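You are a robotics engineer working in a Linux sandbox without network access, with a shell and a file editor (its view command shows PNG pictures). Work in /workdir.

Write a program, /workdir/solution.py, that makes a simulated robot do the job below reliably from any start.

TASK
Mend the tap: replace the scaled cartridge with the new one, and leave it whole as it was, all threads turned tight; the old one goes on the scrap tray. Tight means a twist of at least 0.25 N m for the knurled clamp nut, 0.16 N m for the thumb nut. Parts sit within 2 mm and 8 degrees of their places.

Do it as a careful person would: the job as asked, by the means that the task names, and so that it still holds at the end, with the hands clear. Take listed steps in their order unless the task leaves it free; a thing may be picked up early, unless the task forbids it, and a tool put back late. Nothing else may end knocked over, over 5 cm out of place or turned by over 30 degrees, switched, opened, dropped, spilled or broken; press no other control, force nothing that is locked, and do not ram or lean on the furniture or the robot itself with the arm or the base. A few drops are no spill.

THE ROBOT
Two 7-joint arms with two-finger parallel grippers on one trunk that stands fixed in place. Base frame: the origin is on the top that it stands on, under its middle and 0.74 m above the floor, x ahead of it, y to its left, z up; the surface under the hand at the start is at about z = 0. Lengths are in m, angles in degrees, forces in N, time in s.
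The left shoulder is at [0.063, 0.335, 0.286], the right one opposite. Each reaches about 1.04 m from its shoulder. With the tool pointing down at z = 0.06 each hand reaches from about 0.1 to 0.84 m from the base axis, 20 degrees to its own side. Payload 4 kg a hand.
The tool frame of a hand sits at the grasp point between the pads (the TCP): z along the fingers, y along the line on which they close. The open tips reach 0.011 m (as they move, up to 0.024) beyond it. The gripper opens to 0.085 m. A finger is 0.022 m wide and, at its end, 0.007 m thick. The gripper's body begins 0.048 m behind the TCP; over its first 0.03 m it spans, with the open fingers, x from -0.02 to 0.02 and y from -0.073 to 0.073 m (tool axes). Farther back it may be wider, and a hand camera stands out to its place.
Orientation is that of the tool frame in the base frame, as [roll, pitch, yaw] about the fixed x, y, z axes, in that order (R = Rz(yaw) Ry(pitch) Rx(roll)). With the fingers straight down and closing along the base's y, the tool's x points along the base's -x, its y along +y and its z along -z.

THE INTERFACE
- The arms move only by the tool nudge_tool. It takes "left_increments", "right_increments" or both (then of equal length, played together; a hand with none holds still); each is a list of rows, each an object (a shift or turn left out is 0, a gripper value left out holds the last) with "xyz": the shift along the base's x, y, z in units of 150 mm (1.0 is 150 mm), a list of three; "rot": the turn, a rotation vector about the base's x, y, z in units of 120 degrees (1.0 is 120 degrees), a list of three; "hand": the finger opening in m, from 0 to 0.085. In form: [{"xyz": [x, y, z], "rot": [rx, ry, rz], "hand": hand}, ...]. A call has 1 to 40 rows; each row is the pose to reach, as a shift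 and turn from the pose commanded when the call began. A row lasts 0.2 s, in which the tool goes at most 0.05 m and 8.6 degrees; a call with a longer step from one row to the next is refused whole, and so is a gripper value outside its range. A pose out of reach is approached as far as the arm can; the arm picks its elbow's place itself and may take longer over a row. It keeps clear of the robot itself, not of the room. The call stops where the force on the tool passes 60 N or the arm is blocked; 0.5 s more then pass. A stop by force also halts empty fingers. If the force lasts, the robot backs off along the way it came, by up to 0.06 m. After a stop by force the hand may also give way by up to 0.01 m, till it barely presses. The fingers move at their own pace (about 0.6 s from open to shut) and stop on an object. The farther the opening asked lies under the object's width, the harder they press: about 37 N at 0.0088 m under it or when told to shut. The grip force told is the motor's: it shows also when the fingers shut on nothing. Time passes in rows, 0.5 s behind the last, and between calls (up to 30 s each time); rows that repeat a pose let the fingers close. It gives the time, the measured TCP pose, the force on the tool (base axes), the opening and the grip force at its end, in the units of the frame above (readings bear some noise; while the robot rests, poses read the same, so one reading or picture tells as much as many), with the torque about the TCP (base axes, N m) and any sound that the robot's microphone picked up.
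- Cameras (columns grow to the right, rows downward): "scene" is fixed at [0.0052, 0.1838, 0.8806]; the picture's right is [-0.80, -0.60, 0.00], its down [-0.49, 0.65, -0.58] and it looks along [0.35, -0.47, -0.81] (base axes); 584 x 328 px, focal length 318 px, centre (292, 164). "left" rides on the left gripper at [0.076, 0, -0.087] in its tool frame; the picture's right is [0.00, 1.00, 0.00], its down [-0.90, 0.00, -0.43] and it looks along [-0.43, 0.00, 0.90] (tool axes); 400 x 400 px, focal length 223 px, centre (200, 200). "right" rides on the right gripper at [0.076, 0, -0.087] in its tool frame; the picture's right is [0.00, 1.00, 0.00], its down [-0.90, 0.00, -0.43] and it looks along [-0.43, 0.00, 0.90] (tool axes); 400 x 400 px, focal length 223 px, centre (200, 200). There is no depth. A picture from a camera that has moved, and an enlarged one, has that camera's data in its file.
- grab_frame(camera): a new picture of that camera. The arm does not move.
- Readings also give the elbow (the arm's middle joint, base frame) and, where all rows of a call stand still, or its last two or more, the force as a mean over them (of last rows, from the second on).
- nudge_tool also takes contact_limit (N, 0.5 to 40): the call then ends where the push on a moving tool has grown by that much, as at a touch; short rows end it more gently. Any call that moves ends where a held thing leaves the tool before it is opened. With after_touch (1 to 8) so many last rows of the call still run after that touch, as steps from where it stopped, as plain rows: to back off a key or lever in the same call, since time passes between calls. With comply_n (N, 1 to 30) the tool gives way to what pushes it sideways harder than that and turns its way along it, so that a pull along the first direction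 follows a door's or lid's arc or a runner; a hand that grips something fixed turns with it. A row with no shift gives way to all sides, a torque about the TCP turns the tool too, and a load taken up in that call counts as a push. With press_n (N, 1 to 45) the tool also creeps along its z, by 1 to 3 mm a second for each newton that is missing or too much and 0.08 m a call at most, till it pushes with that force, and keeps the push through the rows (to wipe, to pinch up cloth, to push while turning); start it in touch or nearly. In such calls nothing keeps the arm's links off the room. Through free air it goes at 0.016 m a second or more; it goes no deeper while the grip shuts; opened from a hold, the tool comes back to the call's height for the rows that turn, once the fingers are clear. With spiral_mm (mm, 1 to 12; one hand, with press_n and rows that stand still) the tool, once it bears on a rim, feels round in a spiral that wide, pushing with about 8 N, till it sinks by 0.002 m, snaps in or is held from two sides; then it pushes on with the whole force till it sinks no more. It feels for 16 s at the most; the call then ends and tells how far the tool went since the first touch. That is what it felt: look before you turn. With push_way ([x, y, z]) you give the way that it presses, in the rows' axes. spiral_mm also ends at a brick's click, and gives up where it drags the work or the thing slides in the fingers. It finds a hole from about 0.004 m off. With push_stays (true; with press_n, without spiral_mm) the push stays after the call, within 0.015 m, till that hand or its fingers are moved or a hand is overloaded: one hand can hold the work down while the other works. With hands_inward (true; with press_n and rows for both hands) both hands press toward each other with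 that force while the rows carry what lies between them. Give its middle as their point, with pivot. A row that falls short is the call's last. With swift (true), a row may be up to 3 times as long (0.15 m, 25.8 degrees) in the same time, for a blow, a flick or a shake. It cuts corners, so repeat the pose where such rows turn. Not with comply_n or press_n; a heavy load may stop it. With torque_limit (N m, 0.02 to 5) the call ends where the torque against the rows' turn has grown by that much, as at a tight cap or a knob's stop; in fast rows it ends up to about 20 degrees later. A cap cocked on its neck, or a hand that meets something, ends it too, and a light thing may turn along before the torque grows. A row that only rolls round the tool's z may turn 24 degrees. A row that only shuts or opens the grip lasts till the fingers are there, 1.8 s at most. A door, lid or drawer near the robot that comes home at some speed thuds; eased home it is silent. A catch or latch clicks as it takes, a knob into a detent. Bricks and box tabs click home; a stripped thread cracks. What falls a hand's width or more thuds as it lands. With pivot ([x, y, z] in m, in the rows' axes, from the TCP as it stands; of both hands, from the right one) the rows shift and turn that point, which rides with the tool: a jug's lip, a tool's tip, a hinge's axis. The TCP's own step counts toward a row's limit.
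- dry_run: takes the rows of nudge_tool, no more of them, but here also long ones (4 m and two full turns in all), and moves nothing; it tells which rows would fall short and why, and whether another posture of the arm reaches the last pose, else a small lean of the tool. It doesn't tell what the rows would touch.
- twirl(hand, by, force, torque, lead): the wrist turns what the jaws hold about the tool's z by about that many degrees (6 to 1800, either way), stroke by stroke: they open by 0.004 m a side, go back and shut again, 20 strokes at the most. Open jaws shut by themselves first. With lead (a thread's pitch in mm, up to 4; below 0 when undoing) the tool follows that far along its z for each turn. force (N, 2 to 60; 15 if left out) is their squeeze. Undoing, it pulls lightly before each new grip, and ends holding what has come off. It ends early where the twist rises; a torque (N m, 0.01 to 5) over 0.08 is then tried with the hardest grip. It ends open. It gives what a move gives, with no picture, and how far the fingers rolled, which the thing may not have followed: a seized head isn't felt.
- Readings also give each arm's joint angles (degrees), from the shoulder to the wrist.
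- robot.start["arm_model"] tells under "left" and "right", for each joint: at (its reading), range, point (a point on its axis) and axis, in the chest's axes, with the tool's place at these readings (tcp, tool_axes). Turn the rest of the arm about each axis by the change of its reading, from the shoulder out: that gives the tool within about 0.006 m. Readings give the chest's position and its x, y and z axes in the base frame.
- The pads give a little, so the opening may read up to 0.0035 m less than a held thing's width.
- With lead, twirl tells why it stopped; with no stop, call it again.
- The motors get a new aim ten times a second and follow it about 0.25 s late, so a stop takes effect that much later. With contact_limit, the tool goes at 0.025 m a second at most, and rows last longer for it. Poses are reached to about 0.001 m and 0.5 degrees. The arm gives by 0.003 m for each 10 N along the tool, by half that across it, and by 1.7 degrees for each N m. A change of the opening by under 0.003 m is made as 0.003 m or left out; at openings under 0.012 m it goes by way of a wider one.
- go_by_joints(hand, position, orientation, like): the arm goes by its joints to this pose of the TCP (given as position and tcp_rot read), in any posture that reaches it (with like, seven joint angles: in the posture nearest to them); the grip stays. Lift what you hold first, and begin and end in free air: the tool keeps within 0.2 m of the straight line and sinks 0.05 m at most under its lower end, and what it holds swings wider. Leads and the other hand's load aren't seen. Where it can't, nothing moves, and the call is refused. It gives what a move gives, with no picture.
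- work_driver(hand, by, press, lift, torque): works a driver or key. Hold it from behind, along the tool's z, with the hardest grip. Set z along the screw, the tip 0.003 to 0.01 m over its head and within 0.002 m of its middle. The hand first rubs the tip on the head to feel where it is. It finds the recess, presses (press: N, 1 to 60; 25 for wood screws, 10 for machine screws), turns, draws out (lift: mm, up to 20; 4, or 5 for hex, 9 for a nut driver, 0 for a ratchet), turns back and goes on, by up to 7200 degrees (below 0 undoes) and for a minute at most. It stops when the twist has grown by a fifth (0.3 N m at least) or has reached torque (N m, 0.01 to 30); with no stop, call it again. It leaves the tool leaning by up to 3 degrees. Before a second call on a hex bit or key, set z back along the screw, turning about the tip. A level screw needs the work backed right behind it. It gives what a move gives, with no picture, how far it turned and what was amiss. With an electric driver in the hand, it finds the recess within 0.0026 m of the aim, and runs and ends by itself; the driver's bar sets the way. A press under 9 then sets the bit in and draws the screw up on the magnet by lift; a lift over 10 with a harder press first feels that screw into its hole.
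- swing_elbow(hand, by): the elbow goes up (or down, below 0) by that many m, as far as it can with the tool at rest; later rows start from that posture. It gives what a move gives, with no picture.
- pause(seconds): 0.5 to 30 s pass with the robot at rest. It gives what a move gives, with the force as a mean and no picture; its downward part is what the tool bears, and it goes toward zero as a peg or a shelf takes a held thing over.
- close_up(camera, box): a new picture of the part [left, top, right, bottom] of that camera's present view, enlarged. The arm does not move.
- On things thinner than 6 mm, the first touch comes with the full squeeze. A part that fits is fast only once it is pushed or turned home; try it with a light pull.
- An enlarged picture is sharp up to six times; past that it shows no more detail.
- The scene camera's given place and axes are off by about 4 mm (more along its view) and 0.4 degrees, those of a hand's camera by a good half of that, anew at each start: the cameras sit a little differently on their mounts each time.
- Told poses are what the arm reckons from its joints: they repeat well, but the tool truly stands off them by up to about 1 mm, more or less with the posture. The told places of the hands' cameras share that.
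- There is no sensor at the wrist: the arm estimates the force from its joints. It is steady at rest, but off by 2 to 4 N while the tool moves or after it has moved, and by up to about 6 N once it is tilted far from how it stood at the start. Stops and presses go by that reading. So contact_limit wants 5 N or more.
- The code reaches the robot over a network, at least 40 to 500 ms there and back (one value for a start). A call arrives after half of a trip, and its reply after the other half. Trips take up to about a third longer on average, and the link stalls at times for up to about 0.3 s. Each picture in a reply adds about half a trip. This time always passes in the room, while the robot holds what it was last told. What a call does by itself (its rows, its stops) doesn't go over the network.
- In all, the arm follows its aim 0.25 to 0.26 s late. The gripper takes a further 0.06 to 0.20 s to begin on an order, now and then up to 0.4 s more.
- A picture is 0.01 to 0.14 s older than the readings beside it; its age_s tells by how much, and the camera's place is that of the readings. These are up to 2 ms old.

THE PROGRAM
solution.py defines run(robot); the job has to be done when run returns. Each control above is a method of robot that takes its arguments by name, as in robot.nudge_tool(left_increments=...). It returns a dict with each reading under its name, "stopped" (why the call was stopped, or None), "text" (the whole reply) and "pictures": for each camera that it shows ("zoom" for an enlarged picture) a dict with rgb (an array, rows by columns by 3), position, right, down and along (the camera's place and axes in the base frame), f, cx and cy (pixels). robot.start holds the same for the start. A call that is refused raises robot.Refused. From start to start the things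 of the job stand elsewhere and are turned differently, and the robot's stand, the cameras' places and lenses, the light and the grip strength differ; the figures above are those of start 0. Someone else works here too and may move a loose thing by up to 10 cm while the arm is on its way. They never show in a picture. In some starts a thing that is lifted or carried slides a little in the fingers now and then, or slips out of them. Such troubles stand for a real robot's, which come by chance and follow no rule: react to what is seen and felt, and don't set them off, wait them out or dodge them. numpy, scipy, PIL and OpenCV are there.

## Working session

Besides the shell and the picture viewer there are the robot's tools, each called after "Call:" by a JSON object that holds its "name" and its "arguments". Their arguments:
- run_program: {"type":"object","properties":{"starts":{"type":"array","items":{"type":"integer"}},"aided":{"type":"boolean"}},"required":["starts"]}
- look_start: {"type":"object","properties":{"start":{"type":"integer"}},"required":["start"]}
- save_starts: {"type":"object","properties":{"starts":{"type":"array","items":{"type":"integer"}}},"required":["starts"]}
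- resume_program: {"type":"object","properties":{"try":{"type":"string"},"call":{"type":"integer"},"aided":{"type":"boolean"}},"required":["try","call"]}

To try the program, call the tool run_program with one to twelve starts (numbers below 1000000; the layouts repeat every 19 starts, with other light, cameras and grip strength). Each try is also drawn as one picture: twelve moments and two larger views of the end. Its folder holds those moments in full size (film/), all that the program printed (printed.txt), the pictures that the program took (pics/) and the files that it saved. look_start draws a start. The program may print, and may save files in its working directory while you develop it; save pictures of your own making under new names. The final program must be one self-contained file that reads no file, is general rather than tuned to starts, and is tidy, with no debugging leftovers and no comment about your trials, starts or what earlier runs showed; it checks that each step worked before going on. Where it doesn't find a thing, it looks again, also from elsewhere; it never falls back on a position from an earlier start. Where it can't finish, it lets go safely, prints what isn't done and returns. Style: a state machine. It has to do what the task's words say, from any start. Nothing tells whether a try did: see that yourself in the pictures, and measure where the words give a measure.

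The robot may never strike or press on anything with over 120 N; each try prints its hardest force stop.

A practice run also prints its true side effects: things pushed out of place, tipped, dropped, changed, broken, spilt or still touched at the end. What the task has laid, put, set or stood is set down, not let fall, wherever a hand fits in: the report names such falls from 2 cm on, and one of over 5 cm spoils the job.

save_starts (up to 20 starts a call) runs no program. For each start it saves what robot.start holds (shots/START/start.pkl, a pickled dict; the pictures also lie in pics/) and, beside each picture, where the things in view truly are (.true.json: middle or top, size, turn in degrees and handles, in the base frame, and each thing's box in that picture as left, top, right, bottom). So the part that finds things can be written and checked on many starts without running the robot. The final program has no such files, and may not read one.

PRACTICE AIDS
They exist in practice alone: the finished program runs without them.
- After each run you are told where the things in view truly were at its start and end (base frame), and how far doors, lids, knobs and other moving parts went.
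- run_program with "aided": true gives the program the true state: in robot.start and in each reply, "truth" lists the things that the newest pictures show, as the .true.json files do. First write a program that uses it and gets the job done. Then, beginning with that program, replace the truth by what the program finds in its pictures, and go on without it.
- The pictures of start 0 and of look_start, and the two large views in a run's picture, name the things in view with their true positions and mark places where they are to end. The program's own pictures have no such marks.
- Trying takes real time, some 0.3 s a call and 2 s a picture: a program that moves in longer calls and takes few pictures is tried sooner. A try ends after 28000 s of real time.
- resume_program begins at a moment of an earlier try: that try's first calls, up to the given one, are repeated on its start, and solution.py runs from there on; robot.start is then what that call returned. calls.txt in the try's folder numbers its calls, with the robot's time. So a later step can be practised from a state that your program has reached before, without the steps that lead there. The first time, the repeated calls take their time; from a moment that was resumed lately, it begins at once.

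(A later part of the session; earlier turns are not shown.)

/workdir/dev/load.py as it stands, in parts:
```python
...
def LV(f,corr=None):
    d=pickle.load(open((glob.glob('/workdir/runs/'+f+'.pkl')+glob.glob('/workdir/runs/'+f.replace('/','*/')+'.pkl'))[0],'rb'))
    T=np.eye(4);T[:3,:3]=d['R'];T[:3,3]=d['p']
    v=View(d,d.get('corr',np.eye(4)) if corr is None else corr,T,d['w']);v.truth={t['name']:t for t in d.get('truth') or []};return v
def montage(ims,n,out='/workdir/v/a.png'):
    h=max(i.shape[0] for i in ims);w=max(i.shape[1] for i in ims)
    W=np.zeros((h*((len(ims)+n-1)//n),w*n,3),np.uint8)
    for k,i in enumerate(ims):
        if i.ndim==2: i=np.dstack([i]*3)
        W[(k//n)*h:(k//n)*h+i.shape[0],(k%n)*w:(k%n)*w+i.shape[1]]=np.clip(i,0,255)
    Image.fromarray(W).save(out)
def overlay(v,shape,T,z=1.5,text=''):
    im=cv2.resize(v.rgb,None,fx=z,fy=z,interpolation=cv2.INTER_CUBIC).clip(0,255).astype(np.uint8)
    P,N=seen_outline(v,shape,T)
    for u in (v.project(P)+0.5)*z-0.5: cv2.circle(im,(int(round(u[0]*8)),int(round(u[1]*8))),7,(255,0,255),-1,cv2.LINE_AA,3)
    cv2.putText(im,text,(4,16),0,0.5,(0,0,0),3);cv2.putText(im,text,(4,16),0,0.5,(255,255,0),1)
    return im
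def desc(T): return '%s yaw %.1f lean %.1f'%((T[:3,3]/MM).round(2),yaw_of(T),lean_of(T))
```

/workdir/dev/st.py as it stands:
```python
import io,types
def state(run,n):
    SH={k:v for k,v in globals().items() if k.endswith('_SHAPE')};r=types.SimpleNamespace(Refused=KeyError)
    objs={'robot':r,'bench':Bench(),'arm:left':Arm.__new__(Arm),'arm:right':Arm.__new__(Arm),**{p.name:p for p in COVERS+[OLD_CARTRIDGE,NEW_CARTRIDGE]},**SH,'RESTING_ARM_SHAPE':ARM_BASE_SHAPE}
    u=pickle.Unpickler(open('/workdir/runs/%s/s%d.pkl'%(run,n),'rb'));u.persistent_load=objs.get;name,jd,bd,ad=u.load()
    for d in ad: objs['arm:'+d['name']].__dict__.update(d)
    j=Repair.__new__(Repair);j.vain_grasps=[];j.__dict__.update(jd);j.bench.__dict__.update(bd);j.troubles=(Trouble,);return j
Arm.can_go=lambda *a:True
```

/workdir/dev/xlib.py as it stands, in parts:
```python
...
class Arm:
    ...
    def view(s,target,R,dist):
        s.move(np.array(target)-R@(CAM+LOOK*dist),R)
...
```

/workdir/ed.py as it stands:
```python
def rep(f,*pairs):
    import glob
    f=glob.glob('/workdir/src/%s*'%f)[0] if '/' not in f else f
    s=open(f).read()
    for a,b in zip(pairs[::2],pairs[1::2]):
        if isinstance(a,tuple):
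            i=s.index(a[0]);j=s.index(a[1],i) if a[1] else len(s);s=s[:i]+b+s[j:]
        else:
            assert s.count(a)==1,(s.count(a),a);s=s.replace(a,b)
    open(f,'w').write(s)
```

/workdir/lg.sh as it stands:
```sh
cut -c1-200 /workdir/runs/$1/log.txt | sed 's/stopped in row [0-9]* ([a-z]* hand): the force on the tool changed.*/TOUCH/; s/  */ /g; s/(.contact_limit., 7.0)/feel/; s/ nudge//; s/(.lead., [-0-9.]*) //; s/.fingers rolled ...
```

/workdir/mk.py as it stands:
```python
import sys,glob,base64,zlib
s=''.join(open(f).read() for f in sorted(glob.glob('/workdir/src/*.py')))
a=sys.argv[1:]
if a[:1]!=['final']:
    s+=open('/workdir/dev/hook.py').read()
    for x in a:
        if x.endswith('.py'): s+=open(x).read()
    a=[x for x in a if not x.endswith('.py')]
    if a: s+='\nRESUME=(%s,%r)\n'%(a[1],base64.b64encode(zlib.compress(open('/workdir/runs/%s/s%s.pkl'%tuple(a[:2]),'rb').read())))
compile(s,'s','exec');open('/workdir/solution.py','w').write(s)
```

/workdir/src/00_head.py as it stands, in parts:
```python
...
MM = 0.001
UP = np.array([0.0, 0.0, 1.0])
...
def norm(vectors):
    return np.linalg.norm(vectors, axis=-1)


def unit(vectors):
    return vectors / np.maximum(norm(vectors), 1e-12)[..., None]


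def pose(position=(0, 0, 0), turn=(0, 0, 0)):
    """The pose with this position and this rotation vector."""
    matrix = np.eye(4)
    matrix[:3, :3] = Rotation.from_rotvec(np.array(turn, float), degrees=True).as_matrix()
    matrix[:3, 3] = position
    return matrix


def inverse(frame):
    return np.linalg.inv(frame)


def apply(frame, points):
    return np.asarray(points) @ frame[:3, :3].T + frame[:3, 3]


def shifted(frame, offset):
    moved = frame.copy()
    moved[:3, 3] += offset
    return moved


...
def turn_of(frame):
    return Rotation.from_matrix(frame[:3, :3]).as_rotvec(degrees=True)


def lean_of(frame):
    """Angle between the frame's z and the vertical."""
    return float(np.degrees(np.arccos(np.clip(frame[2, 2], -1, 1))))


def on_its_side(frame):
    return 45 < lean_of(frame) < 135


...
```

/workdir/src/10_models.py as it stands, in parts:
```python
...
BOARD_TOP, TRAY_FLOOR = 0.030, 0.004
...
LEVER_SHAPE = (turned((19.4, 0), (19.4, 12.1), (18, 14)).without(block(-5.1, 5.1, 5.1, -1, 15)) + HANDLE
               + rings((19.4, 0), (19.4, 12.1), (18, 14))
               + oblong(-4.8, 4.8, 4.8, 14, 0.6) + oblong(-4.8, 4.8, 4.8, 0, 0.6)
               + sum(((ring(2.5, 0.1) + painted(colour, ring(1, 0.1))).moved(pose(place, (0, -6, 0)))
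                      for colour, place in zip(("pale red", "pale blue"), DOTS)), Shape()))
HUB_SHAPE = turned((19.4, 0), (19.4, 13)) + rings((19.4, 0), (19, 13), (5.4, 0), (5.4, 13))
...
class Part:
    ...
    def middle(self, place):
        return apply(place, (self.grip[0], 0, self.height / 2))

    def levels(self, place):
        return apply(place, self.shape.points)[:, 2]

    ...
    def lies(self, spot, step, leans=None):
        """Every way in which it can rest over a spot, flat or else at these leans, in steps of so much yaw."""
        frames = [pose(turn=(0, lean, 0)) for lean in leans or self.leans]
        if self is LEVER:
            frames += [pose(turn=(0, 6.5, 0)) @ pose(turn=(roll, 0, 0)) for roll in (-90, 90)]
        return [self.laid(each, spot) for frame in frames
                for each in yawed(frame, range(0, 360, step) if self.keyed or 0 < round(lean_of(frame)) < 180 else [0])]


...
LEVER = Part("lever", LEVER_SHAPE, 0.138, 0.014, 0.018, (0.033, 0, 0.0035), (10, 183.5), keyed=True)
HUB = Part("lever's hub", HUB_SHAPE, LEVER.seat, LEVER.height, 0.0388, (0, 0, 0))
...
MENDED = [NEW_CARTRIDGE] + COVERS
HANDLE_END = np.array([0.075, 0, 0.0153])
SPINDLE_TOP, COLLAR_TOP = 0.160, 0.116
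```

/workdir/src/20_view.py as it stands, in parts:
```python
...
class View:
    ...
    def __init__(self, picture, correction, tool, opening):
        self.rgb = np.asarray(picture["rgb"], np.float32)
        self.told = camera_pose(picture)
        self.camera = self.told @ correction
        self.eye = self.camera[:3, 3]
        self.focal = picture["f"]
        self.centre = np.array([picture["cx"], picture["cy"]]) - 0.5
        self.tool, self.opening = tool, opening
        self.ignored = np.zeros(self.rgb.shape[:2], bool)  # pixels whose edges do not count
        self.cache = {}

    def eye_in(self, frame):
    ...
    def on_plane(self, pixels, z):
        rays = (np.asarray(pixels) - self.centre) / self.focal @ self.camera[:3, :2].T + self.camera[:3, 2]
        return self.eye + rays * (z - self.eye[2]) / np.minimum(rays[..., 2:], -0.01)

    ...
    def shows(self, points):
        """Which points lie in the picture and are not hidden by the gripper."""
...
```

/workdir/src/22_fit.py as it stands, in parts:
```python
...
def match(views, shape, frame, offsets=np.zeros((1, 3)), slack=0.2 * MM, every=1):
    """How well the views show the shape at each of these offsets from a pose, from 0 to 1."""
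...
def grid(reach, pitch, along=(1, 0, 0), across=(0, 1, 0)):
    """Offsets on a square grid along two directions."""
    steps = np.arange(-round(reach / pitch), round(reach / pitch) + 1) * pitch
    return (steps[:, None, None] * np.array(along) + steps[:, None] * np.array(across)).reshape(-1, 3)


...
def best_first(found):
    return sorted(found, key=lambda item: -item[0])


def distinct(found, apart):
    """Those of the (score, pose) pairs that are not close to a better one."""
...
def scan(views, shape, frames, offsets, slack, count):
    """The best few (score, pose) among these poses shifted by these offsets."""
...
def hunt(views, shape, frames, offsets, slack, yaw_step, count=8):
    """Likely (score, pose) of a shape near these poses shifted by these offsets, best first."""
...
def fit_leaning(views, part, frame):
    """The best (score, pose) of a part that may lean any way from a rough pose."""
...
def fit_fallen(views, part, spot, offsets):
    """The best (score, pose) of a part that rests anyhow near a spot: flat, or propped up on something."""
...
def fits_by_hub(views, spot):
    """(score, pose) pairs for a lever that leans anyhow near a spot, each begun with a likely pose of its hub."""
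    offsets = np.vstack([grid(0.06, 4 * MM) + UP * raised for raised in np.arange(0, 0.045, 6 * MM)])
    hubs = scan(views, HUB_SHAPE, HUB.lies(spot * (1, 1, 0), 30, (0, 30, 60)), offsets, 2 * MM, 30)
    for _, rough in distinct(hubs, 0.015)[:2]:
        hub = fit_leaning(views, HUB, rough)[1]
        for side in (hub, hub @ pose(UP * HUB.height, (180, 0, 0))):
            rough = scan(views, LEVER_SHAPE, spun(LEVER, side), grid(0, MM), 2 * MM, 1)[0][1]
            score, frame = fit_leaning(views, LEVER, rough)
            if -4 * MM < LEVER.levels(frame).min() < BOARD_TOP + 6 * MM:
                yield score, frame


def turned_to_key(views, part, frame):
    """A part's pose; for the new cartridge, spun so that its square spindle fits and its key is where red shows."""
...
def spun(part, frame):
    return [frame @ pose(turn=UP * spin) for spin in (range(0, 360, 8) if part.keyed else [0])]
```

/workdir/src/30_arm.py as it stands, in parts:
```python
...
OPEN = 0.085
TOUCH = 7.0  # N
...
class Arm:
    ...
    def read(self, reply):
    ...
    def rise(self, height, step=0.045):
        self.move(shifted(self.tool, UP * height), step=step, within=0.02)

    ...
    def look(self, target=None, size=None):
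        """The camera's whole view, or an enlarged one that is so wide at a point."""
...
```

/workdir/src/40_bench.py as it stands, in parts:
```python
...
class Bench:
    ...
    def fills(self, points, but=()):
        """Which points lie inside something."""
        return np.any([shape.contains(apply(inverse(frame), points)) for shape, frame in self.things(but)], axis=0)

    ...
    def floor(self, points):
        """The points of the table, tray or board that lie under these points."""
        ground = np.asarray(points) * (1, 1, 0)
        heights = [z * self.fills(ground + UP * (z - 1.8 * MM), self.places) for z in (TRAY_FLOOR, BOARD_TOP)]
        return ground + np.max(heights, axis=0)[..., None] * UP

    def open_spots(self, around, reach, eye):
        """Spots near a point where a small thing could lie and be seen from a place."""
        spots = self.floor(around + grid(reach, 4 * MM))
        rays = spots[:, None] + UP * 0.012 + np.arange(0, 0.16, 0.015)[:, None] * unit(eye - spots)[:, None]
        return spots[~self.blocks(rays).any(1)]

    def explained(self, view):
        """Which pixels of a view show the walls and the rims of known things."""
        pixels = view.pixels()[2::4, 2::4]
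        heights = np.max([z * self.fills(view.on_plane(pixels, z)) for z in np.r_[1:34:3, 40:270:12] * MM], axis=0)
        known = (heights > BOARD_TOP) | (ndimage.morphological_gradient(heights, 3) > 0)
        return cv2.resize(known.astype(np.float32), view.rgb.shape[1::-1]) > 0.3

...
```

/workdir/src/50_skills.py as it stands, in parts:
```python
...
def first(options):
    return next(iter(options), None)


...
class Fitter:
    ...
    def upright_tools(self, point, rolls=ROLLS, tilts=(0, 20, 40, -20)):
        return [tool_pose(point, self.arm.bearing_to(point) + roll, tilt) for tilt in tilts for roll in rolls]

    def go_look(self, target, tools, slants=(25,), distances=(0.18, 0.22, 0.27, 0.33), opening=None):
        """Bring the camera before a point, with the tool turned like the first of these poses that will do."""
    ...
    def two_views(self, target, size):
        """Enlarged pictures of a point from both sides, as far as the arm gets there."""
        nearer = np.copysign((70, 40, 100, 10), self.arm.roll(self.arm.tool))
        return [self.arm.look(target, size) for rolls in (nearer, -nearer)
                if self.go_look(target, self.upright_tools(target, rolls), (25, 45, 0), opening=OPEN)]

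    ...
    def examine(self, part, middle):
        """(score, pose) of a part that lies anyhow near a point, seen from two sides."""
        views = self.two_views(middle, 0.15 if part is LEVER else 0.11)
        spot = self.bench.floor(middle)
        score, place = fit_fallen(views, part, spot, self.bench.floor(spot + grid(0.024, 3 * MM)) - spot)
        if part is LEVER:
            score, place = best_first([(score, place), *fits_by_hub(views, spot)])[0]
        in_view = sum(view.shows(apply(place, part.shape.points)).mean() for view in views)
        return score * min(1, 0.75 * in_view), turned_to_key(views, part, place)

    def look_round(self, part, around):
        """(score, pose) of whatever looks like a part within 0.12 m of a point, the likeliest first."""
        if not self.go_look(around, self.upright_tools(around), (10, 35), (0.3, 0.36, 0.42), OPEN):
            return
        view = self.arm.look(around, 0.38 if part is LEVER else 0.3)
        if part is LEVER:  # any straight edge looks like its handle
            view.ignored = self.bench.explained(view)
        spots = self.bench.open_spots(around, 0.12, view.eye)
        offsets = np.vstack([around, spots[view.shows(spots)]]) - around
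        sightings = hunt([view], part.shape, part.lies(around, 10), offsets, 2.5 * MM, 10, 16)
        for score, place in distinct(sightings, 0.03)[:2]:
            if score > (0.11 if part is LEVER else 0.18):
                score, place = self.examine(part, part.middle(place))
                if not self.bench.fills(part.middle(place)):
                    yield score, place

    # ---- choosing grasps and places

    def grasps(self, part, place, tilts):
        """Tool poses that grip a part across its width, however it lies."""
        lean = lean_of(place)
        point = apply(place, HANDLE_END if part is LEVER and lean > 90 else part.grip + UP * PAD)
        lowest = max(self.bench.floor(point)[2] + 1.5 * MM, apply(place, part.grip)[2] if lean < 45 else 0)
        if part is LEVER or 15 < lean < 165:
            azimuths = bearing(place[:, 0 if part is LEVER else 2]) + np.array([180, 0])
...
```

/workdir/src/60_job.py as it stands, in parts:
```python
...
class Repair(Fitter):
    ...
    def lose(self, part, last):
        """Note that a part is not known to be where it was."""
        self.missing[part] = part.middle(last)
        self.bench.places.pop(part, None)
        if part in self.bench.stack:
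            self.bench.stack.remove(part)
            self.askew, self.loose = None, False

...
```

```bash
cd /workdir && python - <<'EOF'
from ed import rep
rep('10','''        if self is LEVER:
            frames += [pose(turn=(0, 6.5, 0)) @ pose(turn=(roll, 0, 0)) for roll in (-90, 90)]
''','')
rep('22','''(0, 30, 60)), offsets, 2 * MM, 30)
    for _, rough in distinct(hubs, 0.015)[:2]:
''','''HUB_LEANS), offsets, 2 * MM, 30)
    for _, rough in distinct(hubs, 0.015)[:2]:
''','''                yield score, frame


def turned_to_key''','''                yield score * (0.7 if on_its_side(frame) else 1), frame  # any strip looks like a lever on its edge


def turned_to_key''')
rep('10','HANDLE_END = np.array([0.075, 0, 0.0153])','HANDLE_END, HUB_LEANS = np.array([0.075, 0, 0.0153]), (0, 30, 60)')
rep('50',('''    def look_round(self''','''    # ---- choosing grasps'''),'''    def likely_spots(self, part, view, around):
        """Where a view shows something like a part within 0.12 m of a point."""
        spots = self.bench.open_spots(around, 0.12, view.eye)
        offsets = np.vstack([around, spots[view.shows(spots)]]) - around
        hubs = []
        if part is LEVER:
            hubs = scan([view], HUB_SHAPE, HUB.lies(around, 30, HUB_LEANS), offsets, 2 * MM, 30)
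            view.ignore(self.bench.explained(view))  # any straight edge looks like the handle
        sightings = hunt([view], part.shape, part.lies(around, 10), offsets, 2.5 * MM, 10, 16)
        return ([part.middle(place) for score, place in distinct(sightings, 0.03)[:2] if score > 0.18]
                + [HUB.middle(place) for score, place in distinct(hubs, 0.03)[:2] if score > 0.4])

    def look_round(self, part, around):
        """(score, pose) of whatever looks like a part within 0.12 m of a point, the likeliest first."""
        if self.go_look(around, self.upright_tools(around), (10, 35), (0.3, 0.36, 0.42), OPEN):
            for spot in self.likely_spots(part, self.arm.look(around, 0.38 if part is LEVER else 0.3), around):
                score, place = self.examine(part, spot)
                if not self.bench.fills(part.middle(place)):
                    yield score, place

''','views = self.two_views(middle, 0.15 if part is LEVER else 0.11)','views = self.two_views(middle, 0.17 if part is LEVER else 0.11)')
rep('20','''        self.ignored = np.zeros(self.rgb.shape[:2], bool)  # pixels whose edges do not count
        self.cache = {}
''','''        self.ignored, self.cache = np.zeros(self.rgb.shape[:2], bool), {}

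    def ignore(self, pixels):
        """From now on the edges in these pixels do not count."""
        self.ignored, self.cache = pixels, {}
''')
EOF
cat > dev/lset5.py <<'EOF'
exec(open('/workdir/dev/load.py').read());exec(open('/workdir/dev/st.py').read())
from multiprocessing import Pool
cv2.setNumThreads(1)
cases=pickle.load(open('/workdir/dev/lset.pkl','rb'))
def centre(v,z=0.0): return v.on_plane(np.array(v.rgb.shape[1::-1])/2,z)
def job(a):
    i,k=a;c=cases[i];v=LV('%s/p%d'%(c['run'],k));T=c['T'];ar=centre(v)
    try: j=state(c['run'],c['n'])
    except Exception: return None
    pos=np.abs(T[:2,3]-ar[:2]).max()<0.12 and v.shows(apply(T,LEVER_SHAPE.points)).mean()>0.7
    return i,k,pos,[bool(norm((s-apply(T,(0.016,0,0)))[:2])<0.045) for s in j.likely_spots(LEVER,v,ar)]
good=[i for i,c in enumerate(cases) if c['sc']>0.43 and i not in (7,8,9)]
with Pool(2) as P: R=[r for r in P.map(job,[(i,k) for i in good for k in cases[i]['rounds'][:5]],1) if r]
print('pos',' '.join('%d:%s'%(r[0],''.join('.*'[x] for x in r[3])) for r in R if r[2]))
print('neg',' '.join('%d:%s'%(r[0],''.join('.*'[x] for x in r[3])) for r in R if not r[2]))
EOF
export OMP_NUM_THREADS=1; time timeout 570 python dev/lset5.py
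```

```text
pos 1:*.* 2:*.* 3:*.* 4:*.* 5:*.* 6:** 10:*.*. 11:*.*. 12:*.*. 22:** 23:*..* 24:*.*. 25:*.. 26:*.. 27:*. 28:*.* 29:*.** 30:*.* 31:*.* 32:** 33:*.* 34:*.* 35:*.* 36:*.* 37:*.* 38:*** 39:*.* 40:*.* 45:** 46:*.* 47:*.* 48:*.* 49:*.* 50:** 51:*.* 52:*.** 53:**. 54:**. 55:*.* 56:*.* 57:* 57:*.*. 58:*.* 59:** 60:* 61:.* 62:* 62:... 63:.. 63:* 65:. 66:* 67: 68: 68: 68: 68:.. 71:**. 72:*.* 73:*. 75:*.* 76:*.** 77:*.* 78:*.* 79:.*.
neg 26:. 26: 26: 26:. 27:. 27: 27: 27:. 29: 29: 29: 29:. 36: 36:. 36: 36: 38: 38: 38: 53:. 53: 53: 53: 60:. 60:.. 60: 60: 61:.. 61: 61:. 61: 62: 62: 62: 63: 63: 63:. 64:. 64: 64:.. 64: 64: 65: 65:. 65: 65: 66:... 66: 66:.. 66: 67:.. 67: 67: 67:. 68: 69:.. 69:.. 69:... 69:.. 69:... 70:.. 70:... 70:.. 70:... 70:... 74:*.. 76:
real	3m1.996s
user	5m35.238s
sys	0m24.668s
```

```bash
cd /workdir && python - <<'EOF'
from ed import rep
rep('50','''            hubs = scan([view], HUB_SHAPE, HUB.lies(around, 30, HUB_LEANS), offsets, 2 * MM, 30)
''','''            frames = HUB.lies(around, 30, HUB_LEANS) + HUB.lies(around + UP * 0.025, 30, HUB_LEANS)
            hubs = scan([view], HUB_SHAPE, frames, offsets, 2 * MM, 30)
''')
EOF
export OMP_NUM_THREADS=1; time timeout 570 python dev/lset5.py
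```

```text
pos 1:*.** 2:*.** 3:*.** 4:*.* 5:*.** 6:*** 10:*..* 11:*.*. 12:*..* 22:*** 23:*..* 24:*.*. 25:*.. 26:*... 27:*.*. 28:*.*. 29:*.*. 30:*.** 31:*.** 32:*** 33:*.* 34:*.* 35:*.** 36:*.* 37:*.*. 38:**.* 39:*.** 40:*.** 45:*** 46:*.** 47:*.** 48:*.* 49:*.* 50:** 51:*.** 52:*.** 53:**. 54:*** 55:*.* 56:*.* 57:* 57:*.*. 58:*.** 59:*** 60:** 61:.* 62:* 62:... 63:.. 63:* 65:. 66:* 67: 68: 68: 68:* 68:.. 71:*** 72:*.* 73:*. 75:*.* 76:*.** 77:*.* 78:*.* 79:.**.
neg 26:.. 26: 26:.. 26:. 27:.. 27: 27: 27:. 29:.. 29: 29:.. 29:. 36: 36:. 36: 36:.. 38: 38:. 38: 53:.. 53:.. 53: 53: 60:.. 60:.. 60: 60: 61:.. 61: 61:. 61: 62: 62:. 62: 63: 63: 63:. 64:. 64: 64:... 64: 64: 65: 65:.. 65: 65: 66:... 66: 66:.. 66: 67:.. 67:* 67: 67:. 68: 69:.. 69:.. 69:.... 69:.. 69:.... 70:.. 70:.... 70:... 70:.... 70:.... 74:*.. 76:.
real	3m12.686s
user	5m54.380s
sys	0m26.965s
```

```bash
cd /workdir && cat > dev/lset6.py <<'EOF'
exec(open('/workdir/dev/load.py').read());exec(open('/workdir/dev/st.py').read())
from multiprocessing import Pool
cv2.setNumThreads(1)
cases=pickle.load(open('/workdir/dev/lset.pkl','rb'))
def centre(v,z=0.0): return v.on_plane(np.array(v.rgb.shape[1::-1])/2,z)
def job(a):
    run,n,p,T=a;V=[LV('%s/p%d'%(run,k)) for k in p]
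    A=np.zeros((3,3));B=np.zeros(3)
    for v in V:
        d=unit(centre(v)-v.eye);M=np.eye(3)-np.outer(d,d);A+=M;B+=M@v.eye
    mid=np.linalg.solve(A,B);j=state(run,n);j.two_views=lambda *a:V
    s,F=j.examine(LEVER,mid)
    return run,p,norm((LEVER.middle(T)-mid)[:2])<0.05,bool(norm((F-T)[:3,3])<0.005 and norm(turn_of(inverse(F)@T))<15),s,lean_of(F)
R0=pickle.load(open('dev/lres2.pkl','rb'))
jobs=[(cases[r[0]]['run'],cases[r[0]]['n'],r[1],cases[r[0]]['T']) for r in R0]+[('051_start73',574,p,cases[60]['T']) for p in ((9,10),(13,14),(15,16),(19,20))]
with Pool(2) as P: R=P.map(job,jobs,1)
print('pos',' '.join('%s%.2f'%('*' if r[3] else '(%s %s)'%(r[0],r[1]),r[4]) for r in R if r[2]))
print('neg',' '.join('%.2f/%.0f'%r[4:] for r in sorted(R,key=lambda r:-r[4]) if not r[2] and not r[3]))
EOF
export OMP_NUM_THREADS=1; time timeout 575 python dev/lset6.py
```

```text
pos *0.44 *0.40 *0.48 *0.39 *0.50 *0.40 (036_start42 [112, 113])0.38 *0.48 *0.53 *0.48 *0.50 *0.52 *0.56 *0.53 *0.55 *0.52 *0.53 *0.49 (049_start75 [31, 32])0.59 *0.60 *0.53 *0.56 *0.55 *0.56 *0.52 *0.58 *0.63
neg 0.34/176 0.30/164 0.25/176 0.24/148 0.23/176 0.22/176 0.21/101 0.20/164 0.19/176 0.19/176 0.18/165 0.18/81 0.17/154 0.17/176 0.17/107 0.17/176 0.17/176 0.16/176 0.16/89 0.16/156 0.16/81 0.16/176 0.15/142 0.15/165 0.15/176 0.15/106 0.14/155 0.14/125 0.14/176 0.14/107 0.13/138 0.13/176 0.13/82 0.12/121 0.12/176 0.12/176 0.11/176 0.11/177 0.11/90 0.11/121 0.10/177 0.09/41 0.09/176 0.08/136
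real	6m5.155s
user	11m42.237s
sys	0m13.015s
```

```bash
cd /workdir && python - <<'EOF'
from ed import rep
rep('50','''*fits_by_hub(views, spot)])[0]
''','''*fits_by_hub(views, spot)])[0]
            score = min(score, 2 * match(views, HUB_SHAPE, place)[0])
''')
EOF
python mk.py 049_start73 566
```

```text
(no output)
```

Call:
{"name": "resume_program", "arguments": {"try": "049_start73", "call": 566}}

```text
start 73: the program ran to its end; ended at 1474 s after 179 calls; force stops 0; side effects: none; picture: runs/052_start73/film.png
truly, at the start (base frame, m): new cartridge middle [0.173, -0.038, 0.036], turned -97.0 degrees; tap lever middle [0.17, -0.19, 0.149], turned -90.0 degrees; dome cover middle [0.208, -0.19, 0.12], turned -90.0 degrees; thumb nut middle [0.208, -0.19, 0.159], turned -90.0 degrees; scrap tray middle [0.204, -0.371, 0.014], turned 161.0 degrees; mixer tap leaflet middle [0.464, -0.228, 0.133], turned -82.0 degrees; yellow whale t-shirt middle [0.504, -0.597, 0.033], its own corners (two of the hem, then the upper outer ends) [[0.592, -0.562, 0.013], [0.51, -0.557, 0.002], [0.427, -0.529, 0.004], [0.539, -0.689, 0.001]], the middle of its top edge [0.423, -0.635, 0.006], 21% lying open; folded blue t-shirt middle [0.494, 0.194, 0.03], turned 91.0 degrees; folded grey t-shirt middle [0.498, 0.201, 0.01], turned 89.0 degrees
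truly, at the end (base frame, m): tap lever middle [0.172, -0.189, 0.149], turned -88.0 degrees; dome cover middle [0.209, -0.188, 0.12], turned 155.0 degrees; thumb nut middle [0.209, -0.188, 0.159], turned 170.0 degrees; scaled cartridge middle [0.202, -0.371, 0.036], turned -133.0 degrees; scrap tray middle [0.204, -0.371, 0.014], turned 161.0 degrees
The tap is mended.
```

```bash
cd /workdir; sh lg.sh $(ls runs | tail -1) | grep -v 'fit_leaning\|fit_fallen hunt\|dry\|find_tray\|check_tap' | cut -c1-150 | sed -n 6,36p
```

```text
== #574 t1026 search lever
 measure fit p[5, 6] 0.09 [ 204.8 -191.7 138.1] y-179.6 l2.1 1.4s
 likely_spots hunt p[7] 0.09 [212.3 -99.9 7.4] y-178.9 l10.0 2.1s
 fit_fallen fit p[8, 9] 0.50 [ 212.8 -101.1 28.2] y6.6 l176.5 0.4s
== #593 t1069 fetch lever
== #593 t1069 pull_out lever
== #593 t1069 drag_out lever
 #597 l feel [ 212.4 -101.2 54.3] F [1.3 3.3 1.1] M0.05 w0.0 TOUCH
 #598 l ('press_n', 7.0) [300.4 -85.6 38.2] F [-1.5 2.6 7.2] M0.05 w0.0 
== #599 t1094 search lever
 fit_fallen fit p[10, 11] 0.30 [ 160.7 -107.9 9.5] y-173.9 l176.5 0.4s
== #605 t1103 fetch lever
== #606 t1103 drag_out lever
 #610 l feel [ 165.8 -107.1 104.3] F [0. 0.8 1. ] M0.18 w0.0 
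 #611 l feel [ 165.1 -107.1 61.6] F [ 1.3 2.9 -0.6] M-0.03 w0.0 TOUCH
 #612 l ('press_n', 7.0) [250. -76.2 37.4] F [0.2 1.6 0.5] M0.15 w0.0 
== #613 t1135 search lever
 fit_fallen fit p[12, 13] 0.22 [ 150.1 -113.5 19.8] y-179.7 l176.5 0.5s
 likely_spots hunt p[14] 0.47 [310. -86.6 3.4] y-173.4 l10.0 2.5s
 fit_fallen fit p[15, 16] 0.60 [311.7 -85.9 3.4] y-172.4 l10.0 0.5s
== #628 t1171 fetch lever
== #628 t1171 pull_out lever
 #633 l feel [310.8 -86.6 26. ] F [ 1.2 -0.2 -1. ] M0.19 w51.3 
 #634 l [310.8 -86.2 25.8] F [ 1.6 -0.2 -1. ] M0.20 w36.5 
 #638 l feel [334.2 165.3 25.7] F [ 1.9 1.5 -1. ] M0.07 w36.5 TOUCH
== #640 t1208 search lever
 likely_spots hunt p[17] 0.52 [334.3 164.7 3.4] y-153.8 l10.0 2.1s
 fit_fallen fit p[18, 19] 0.57 [334.9 165.3 3.1] y-153.4 l10.0 0.5s
== #649 t1224 fetch lever
 check_place fit p[20] 0.51 [335. 165.2 3.1] y-153.6 l10.0 0.2s
 #660 l feel [304.4 149.5 25.4] F [ 1.3 0.5 -0.1] M0.32 w33.4 
```

```bash
cd /workdir && python - <<'EOF'
exec(open('/workdir/dev/load.py').read());exec(open('/workdir/dev/st.py').read())
j=state('052_start73',605);T=j.bench.places[LEVER]
V=[LV('052_start73/p%d'%k) for k in (10,11)]
print(desc(T),match(V,LEVER_SHAPE,T),match(V,HUB_SHAPE,T),LEVER.levels(T).min(),[match([v],LEVER_SHAPE,T) for v in V],j.bench.fills(apply(T,LEVER_SHAPE.points),[LEVER]).mean())
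montage([overlay(v,LEVER_SHAPE,T,1) for v in V],2)
cases=pickle.load(open('dev/lset.pkl','rb'));o=[]
for c in cases:
    if c['sc']>0.43:
        try: o.append(round(state(c['run'],c['n']).bench.fills(apply(c['T'],LEVER_SHAPE.points),[LEVER]).mean(),2))
        except Exception: pass
print(np.sort(o)[::-1][:20])
EOF
```

```text
[ 165.72 -114.42   93.18] yaw 90.8 lean 94.6 [0.4309] [0.425] -0.00024022395974813981 [array([0.3755]), array([0.3711])] 0.018055555555555554
[0.2  0.17 0.12 0.11 0.11 0.07 0.07 0.06 0.03 0.02 0.02 0.02 0.02 0.02 0.02 0.01 0.01 0.01 0.01 0.01]
```

View /workdir/v/a.png

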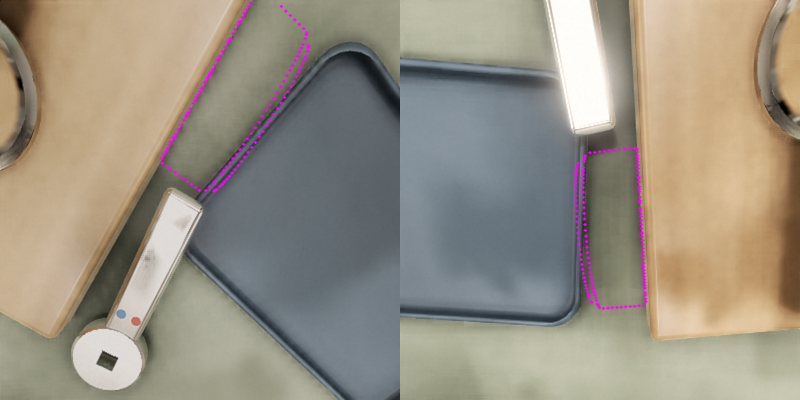

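```bash
cd /workdir && python - <<'EOF'
from ed import rep
rep('22',('def fits_by_hub(','def turned_to_key'),'''def fit_fallen_lever(views, spot, offsets):
    """The best (score, pose) of a lever that rests anyhow near a spot, also begun from likely poses of its hub."""
    found = [fit_fallen(views, LEVER, spot, offsets)]
    offsets = np.vstack([grid(0.06, 4 * MM) + UP * raised for raised in np.arange(0, 0.045, 6 * MM)])
    hubs = scan(views, HUB_SHAPE, HUB.lies(spot * (1, 1, 0), 30, HUB_LEANS), offsets, 2 * MM, 30)
    for _, rough in distinct(hubs, 0.015)[:2]:
        hub = fit_leaning(views, HUB, rough)[1]
        for side in (hub, hub @ pose(UP * HUB.height, (180, 0, 0))):
            frame = scan(views, LEVER_SHAPE, spun(LEVER, side), grid(0, MM), 2 * MM, 1)[0][1]
            score, frame = fit_leaning(views, LEVER, frame)
            if -4 * MM < LEVER.levels(frame).min() < BOARD_TOP + 6 * MM:
                found.append((score, frame))
    # Any strip looks like the handle, and like the hub on its edge.
    return best_first((min(score, 2 * match(views, HUB_SHAPE, frame)[0]) * (0.7 if on_its_side(frame) else 1), frame)
                      for score, frame in found)[0]


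''')
rep('50',('''        score, place = fit_fallen(views, part, spot, self''','''        in_view = sum('''),'''        offsets = self.bench.floor(spot + grid(0.024, 3 * MM)) - spot
        if part is LEVER:
            score, place = fit_fallen_lever(views, spot, offsets)
        else:
            score, place = fit_fallen(views, part, spot, offsets)
''')
rep('60','''press_n=TOUCH, push_way=[0, 0, -1])
        arm.rise(0.05)''','''press_n=TOUCH, push_way=[0, 0, -1])
            self.lose(part, shifted(place, way))
        arm.rise(0.05)''')
EOF
python mk.py final && python dev/lint.py | tail -1; python mk.py 049_start63 554
```

```text
2042 lines; [180, 65, 0, 0]
```

Call:
{"name": "resume_program", "arguments": {"try": "049_start63", "call": 554}}

```text
start 63: the program ran to its end; ended at 1567 s after 261 calls; force stops 0; side effects: none; picture: runs/053_start63/film.png
truly, at the start (base frame, m): new cartridge middle [0.244, -0.027, 0.036], turned -96.0 degrees; tap lever middle [0.221, -0.19, 0.149], turned -90.0 degrees; dome cover middle [0.258, -0.19, 0.12], turned -90.0 degrees; thumb nut middle [0.258, -0.19, 0.159], turned -90.0 degrees; scrap tray middle [0.213, -0.444, 0.014], turned 9.0 degrees; mixer tap leaflet middle [0.502, -0.239, 0.133], turned -81.0 degrees; folded blue t-shirt middle [0.544, 0.194, 0.03], turned 91.0 degrees; yellow whale t-shirt middle [0.554, -0.597, 0.033], its own corners (two of the hem, then the upper outer ends) [[0.643, -0.562, 0.013], [0.56, -0.557, 0.002], [0.477, -0.529, 0.004], [0.59, -0.689, 0.001]], the middle of its top edge [0.473, -0.635, 0.006], 21% lying open; folded grey t-shirt middle [0.548, 0.202, 0.01], turned 89.0 degrees; spare mixer tap middle [0.241, -0.19, 0.058], turned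 -90.0 degrees; blue spares tray middle [0.248, -0.007, 0.006], turned -96.0 degrees
truly, at the end (base frame, m): new cartridge middle [0.257, -0.189, 0.128], turned -89.0 degrees; tap lever middle [0.23, 0.184, 0.007], turned -38.0 degrees; knurled clamp nut middle [0.259, -0.189, 0.12], turned -64.0 degrees; dome cover middle [0.259, -0.189, 0.12], turned 77.0 degrees; thumb nut middle [0.4, 0.05, 0.007], turned -13.0 degrees; scaled cartridge middle [0.213, -0.443, 0.036], turned -158.0 degrees; scrap tray middle [0.213, -0.444, 0.014], turned 9.0 degrees; blue spares tray middle [0.248, -0.006, 0.006], turned -96.0 degrees; folded blue t-shirt middle [0.544, 0.194, 0.03], turned 91.0 degrees; folded grey t-shirt middle [0.548, 0.202, 0.01], turned 89.0 degrees; spare mixer tap middle [0.241, -0.189, 0.058], turned -89.0 degrees
#742 pull_out (lever): there is no room to put it down
#796 turn_lever_over (lever): it did not touch down
, self.arm) for goal in islice(varied(goals, 0.035), MOST_TRIALS))
            ~~~~~~~~~~~^^^^^^^^^^^^^^^^^^^^^^^^^
  File "solution.py", line 1161, in way_to
    return first(filter(arm.can_go, (lifted([arm.tool, *way]) for way in arm.ways(goal))))
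  File "solution.py", line 1114, in first
    return next(iter(options), None)
  File "solution.py", line 808, in can_go
    return "fall short" not in self.robot.dry_run(**self.rows(thinned))["text"]
                               ~~~~~~~~~~~~~~~~~~^^^^^^^^^^^^^^^^^^^^^^
  File "solution.py", line 2057, in f
    assert _N[0] < (RESUME[0] + 260 if RESUME else 950), 'cap'
           ^^^^^^^^^^^^^^^^^^^^^^^^^^^^^^^^^^^^^^^^^^^^
AssertionError: cap
```

```bash
cd /workdir; sh lg.sh $(ls runs | tail -1) | grep '^==\|^!!' | cut -c1-150 | tr '\n' ' '
```

```text
== #554 t0 recover clamp nut == #556 t1035 review scaled cartridge == #559 t1041 review dome cover == #562 t1047 review lever == #565 t1051 review thumb nut == #568 t1055 search clamp nut == #577 t1068 search dome cover == #586 t1084 fetch clamp nut == #598 t1101 set_on clamp nut == #598 t1101 put_down clamp nut == #610 t1117 fetch clamp nut == #620 t1130 set_on clamp nut == #620 t1130 put_down clamp nut == #631 t1145 fetch clamp nut == #647 t1162 set_on clamp nut == #662 t1184 fasten clamp nut == #694 t1344 fetch dome cover == #707 t1359 set_on dome cover == #724 t1386 fasten dome cover == #737 t1406 fetch lever == #741 t1414 pull_out lever !! TROUBLE there is no room to put it down == #742 t1414 recover lever == #743 t1417 review scaled cartridge == #746 t1423 review thumb nut == #749 t1428 search lever == #755 t1438 fetch lever == #755 t1438 pull_out lever == #767 t1476 search lever == #776 t1493 fetch lever == #787 t1522 set_on lever == #787 t1522 turn_lever_over lever !! TROUBLE it did not touch down == #796 t1547 recover lever == #797 t1548 put_down lever == #814 t1566 search lever 
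```

```bash
cd /workdir; sh lg.sh 053_start63 | sed -n '/#737/,$p' | grep -v 'fit_leaning\|fit_fallen hunt\|find_tray\|check_tap' | cut -c1-170 | head -60
```

```text
== #737 t1406 fetch lever
 check_place fit p[29] 0.49 [227.9 -58.7 18.3] y26.0 l176.5 0.2s
== #741 t1414 pull_out lever
!! TROUBLE there is no room to put it down
== #742 t1414 recover lever
== #743 t1417 review scaled cartridge
 check_place fit p[30] 0.37 [ 213.6 -444.3 3. ] y111.1 l0.1 0.2s
== #746 t1423 review thumb nut
 check_place fit p[31] 0.53 [399.5 50.4 0. ] y-95.1 l0.1 0.1s
== #749 t1428 search lever
 fit_fallen fit p[32, 33] 0.47 [228.3 -58.1 18.5] y25.5 l176.5 0.5s
== #755 t1438 fetch lever
== #755 t1438 pull_out lever
 #760 l feel [167.4 -88.2 33.2] F [-1.9 -0.8 0.2] M-0.01 w29.7 
 #761 l [167.1 -88.2 33. ] F [-1.5 -0.2 -0.4] M-0.09 w19.3 
 #765 l feel [305.5 130.4 26.4] F [-1.1 -0.1 -1.9] M0.11 w18.8 TOUCH
== #767 t1476 search lever
 likely_spots hunt p[34] 0.43 [353.5 178.8 15.1] y43.9 l176.5 2.7s
 fit_fallen fit p[35, 36] 0.48 [352.8 178.8 15.1] y46.4 l176.5 0.5s
== #776 t1493 fetch lever
 check_place fit p[37] 0.49 [352.4 178.6 15.1] y46.3 l176.5 0.2s
 #785 l feel [293.5 117.2 28. ] F [-2.6 -1.7 -0.3] M0.05 w33.6 
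 #786 l [293.5 117.2 28.1] F [-2.4 -1.9 0.2] M0.04 w18.8 
== #787 t1522 set_on lever
== #787 t1522 turn_lever_over lever
 check_grip fit p[38] 0.41 [352.2 178.5 55.7] y51.6 l176.4 0.1s
 check_grip fit p[38] 0.50 [361.8 187.8 52.7] y51.9 l176.1 0.2s
 grip [-61.3 0. 60.44] pitch 140.6 spin -180.0 -> [-70.72 -0.77 70.34] pitch 140.3 spin -179.2 None
 dry left hand would fall short: row 7, 8, 9, 10, 11, 12, 13, 14 (row 7: joint 4 at its end (1 is at the shoulder); short by 0.001 m an
 #795 l feel [347.4 137.6 109. ] F [-3.8 0.2 0. ] M-0.17 w18.8 
 #796 l feel [348.1 137.7 89.1] F [-2.2 -0.8 -1. ] M0.15 w18.8 
!! TROUBLE it did not touch down
== #796 t1547 recover lever
== #797 t1548 put_down lever
 check_grip fit p[39] 0.22 [382.3 182.3 18.4] y-129.5 l62.1 0.1s
 check_grip fit p[39] 0.36 [387.3 188. 17.3] y-129.4 l52.2 0.2s
 grip [-70.72 -0.77 70.34] pitch 140.3 spin -179.2 -> [-68.39 -5.42 79.55] pitch 130.4 spin -176.6 None
 dry left hand would fall short: row 4, 5, 6, 7, 8, 9, 10, 11, 12, 13, 14, 15, 16, 17, 18, 19, 20 (row 4: the arm would meet the robot'
 dry left hand would fall short: row 15, 16, 17, 18 (row 15: joint 1 at its end (1 is at the shoulder); short by 0.001 m and 4.0 degree
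 dry left hand would fall short: row 4, 5, 6, 7, 8, 9, 10, 11, 12, 13, 14, 15, 16 (row 4: the arm would meet the robot's body; short by
 dry left hand would fall short: row 14, 15, 16, 17, 18 (row 14: joint 1, 6 at its end (1 is at the shoulder); short by 0.001 m and 12.
 dry left hand would fall short: row 4, 5, 6, 7, 8, 9, 10, 11, 12, 13, 14, 15, 16, 17, 18, 19, 20 (row 4: the arm would meet the robot'
 dry left hand would fall short: row 15, 16, 17, 18 (row 15: joint 1 at its end (1 is at the shoulder); short by 0.001 m and 5.0 degree
 #808 l feel [260.4 223.6 41.8] F [-2.7 0.6 -2.8] M0.14 w18.8 
 #809 l feel [260.5 223.6 27.7] F [-1.5 0.4 -1.9] M0.16 w18.8 TOUCH
 check_place fit p[40] 0.19 [205.4 155.3 16.8] y-121.2 l170.4 0.2s
== #814 t1566 search lever
Traceback (most recent call last):
AssertionError: cap

END cpu 51
```

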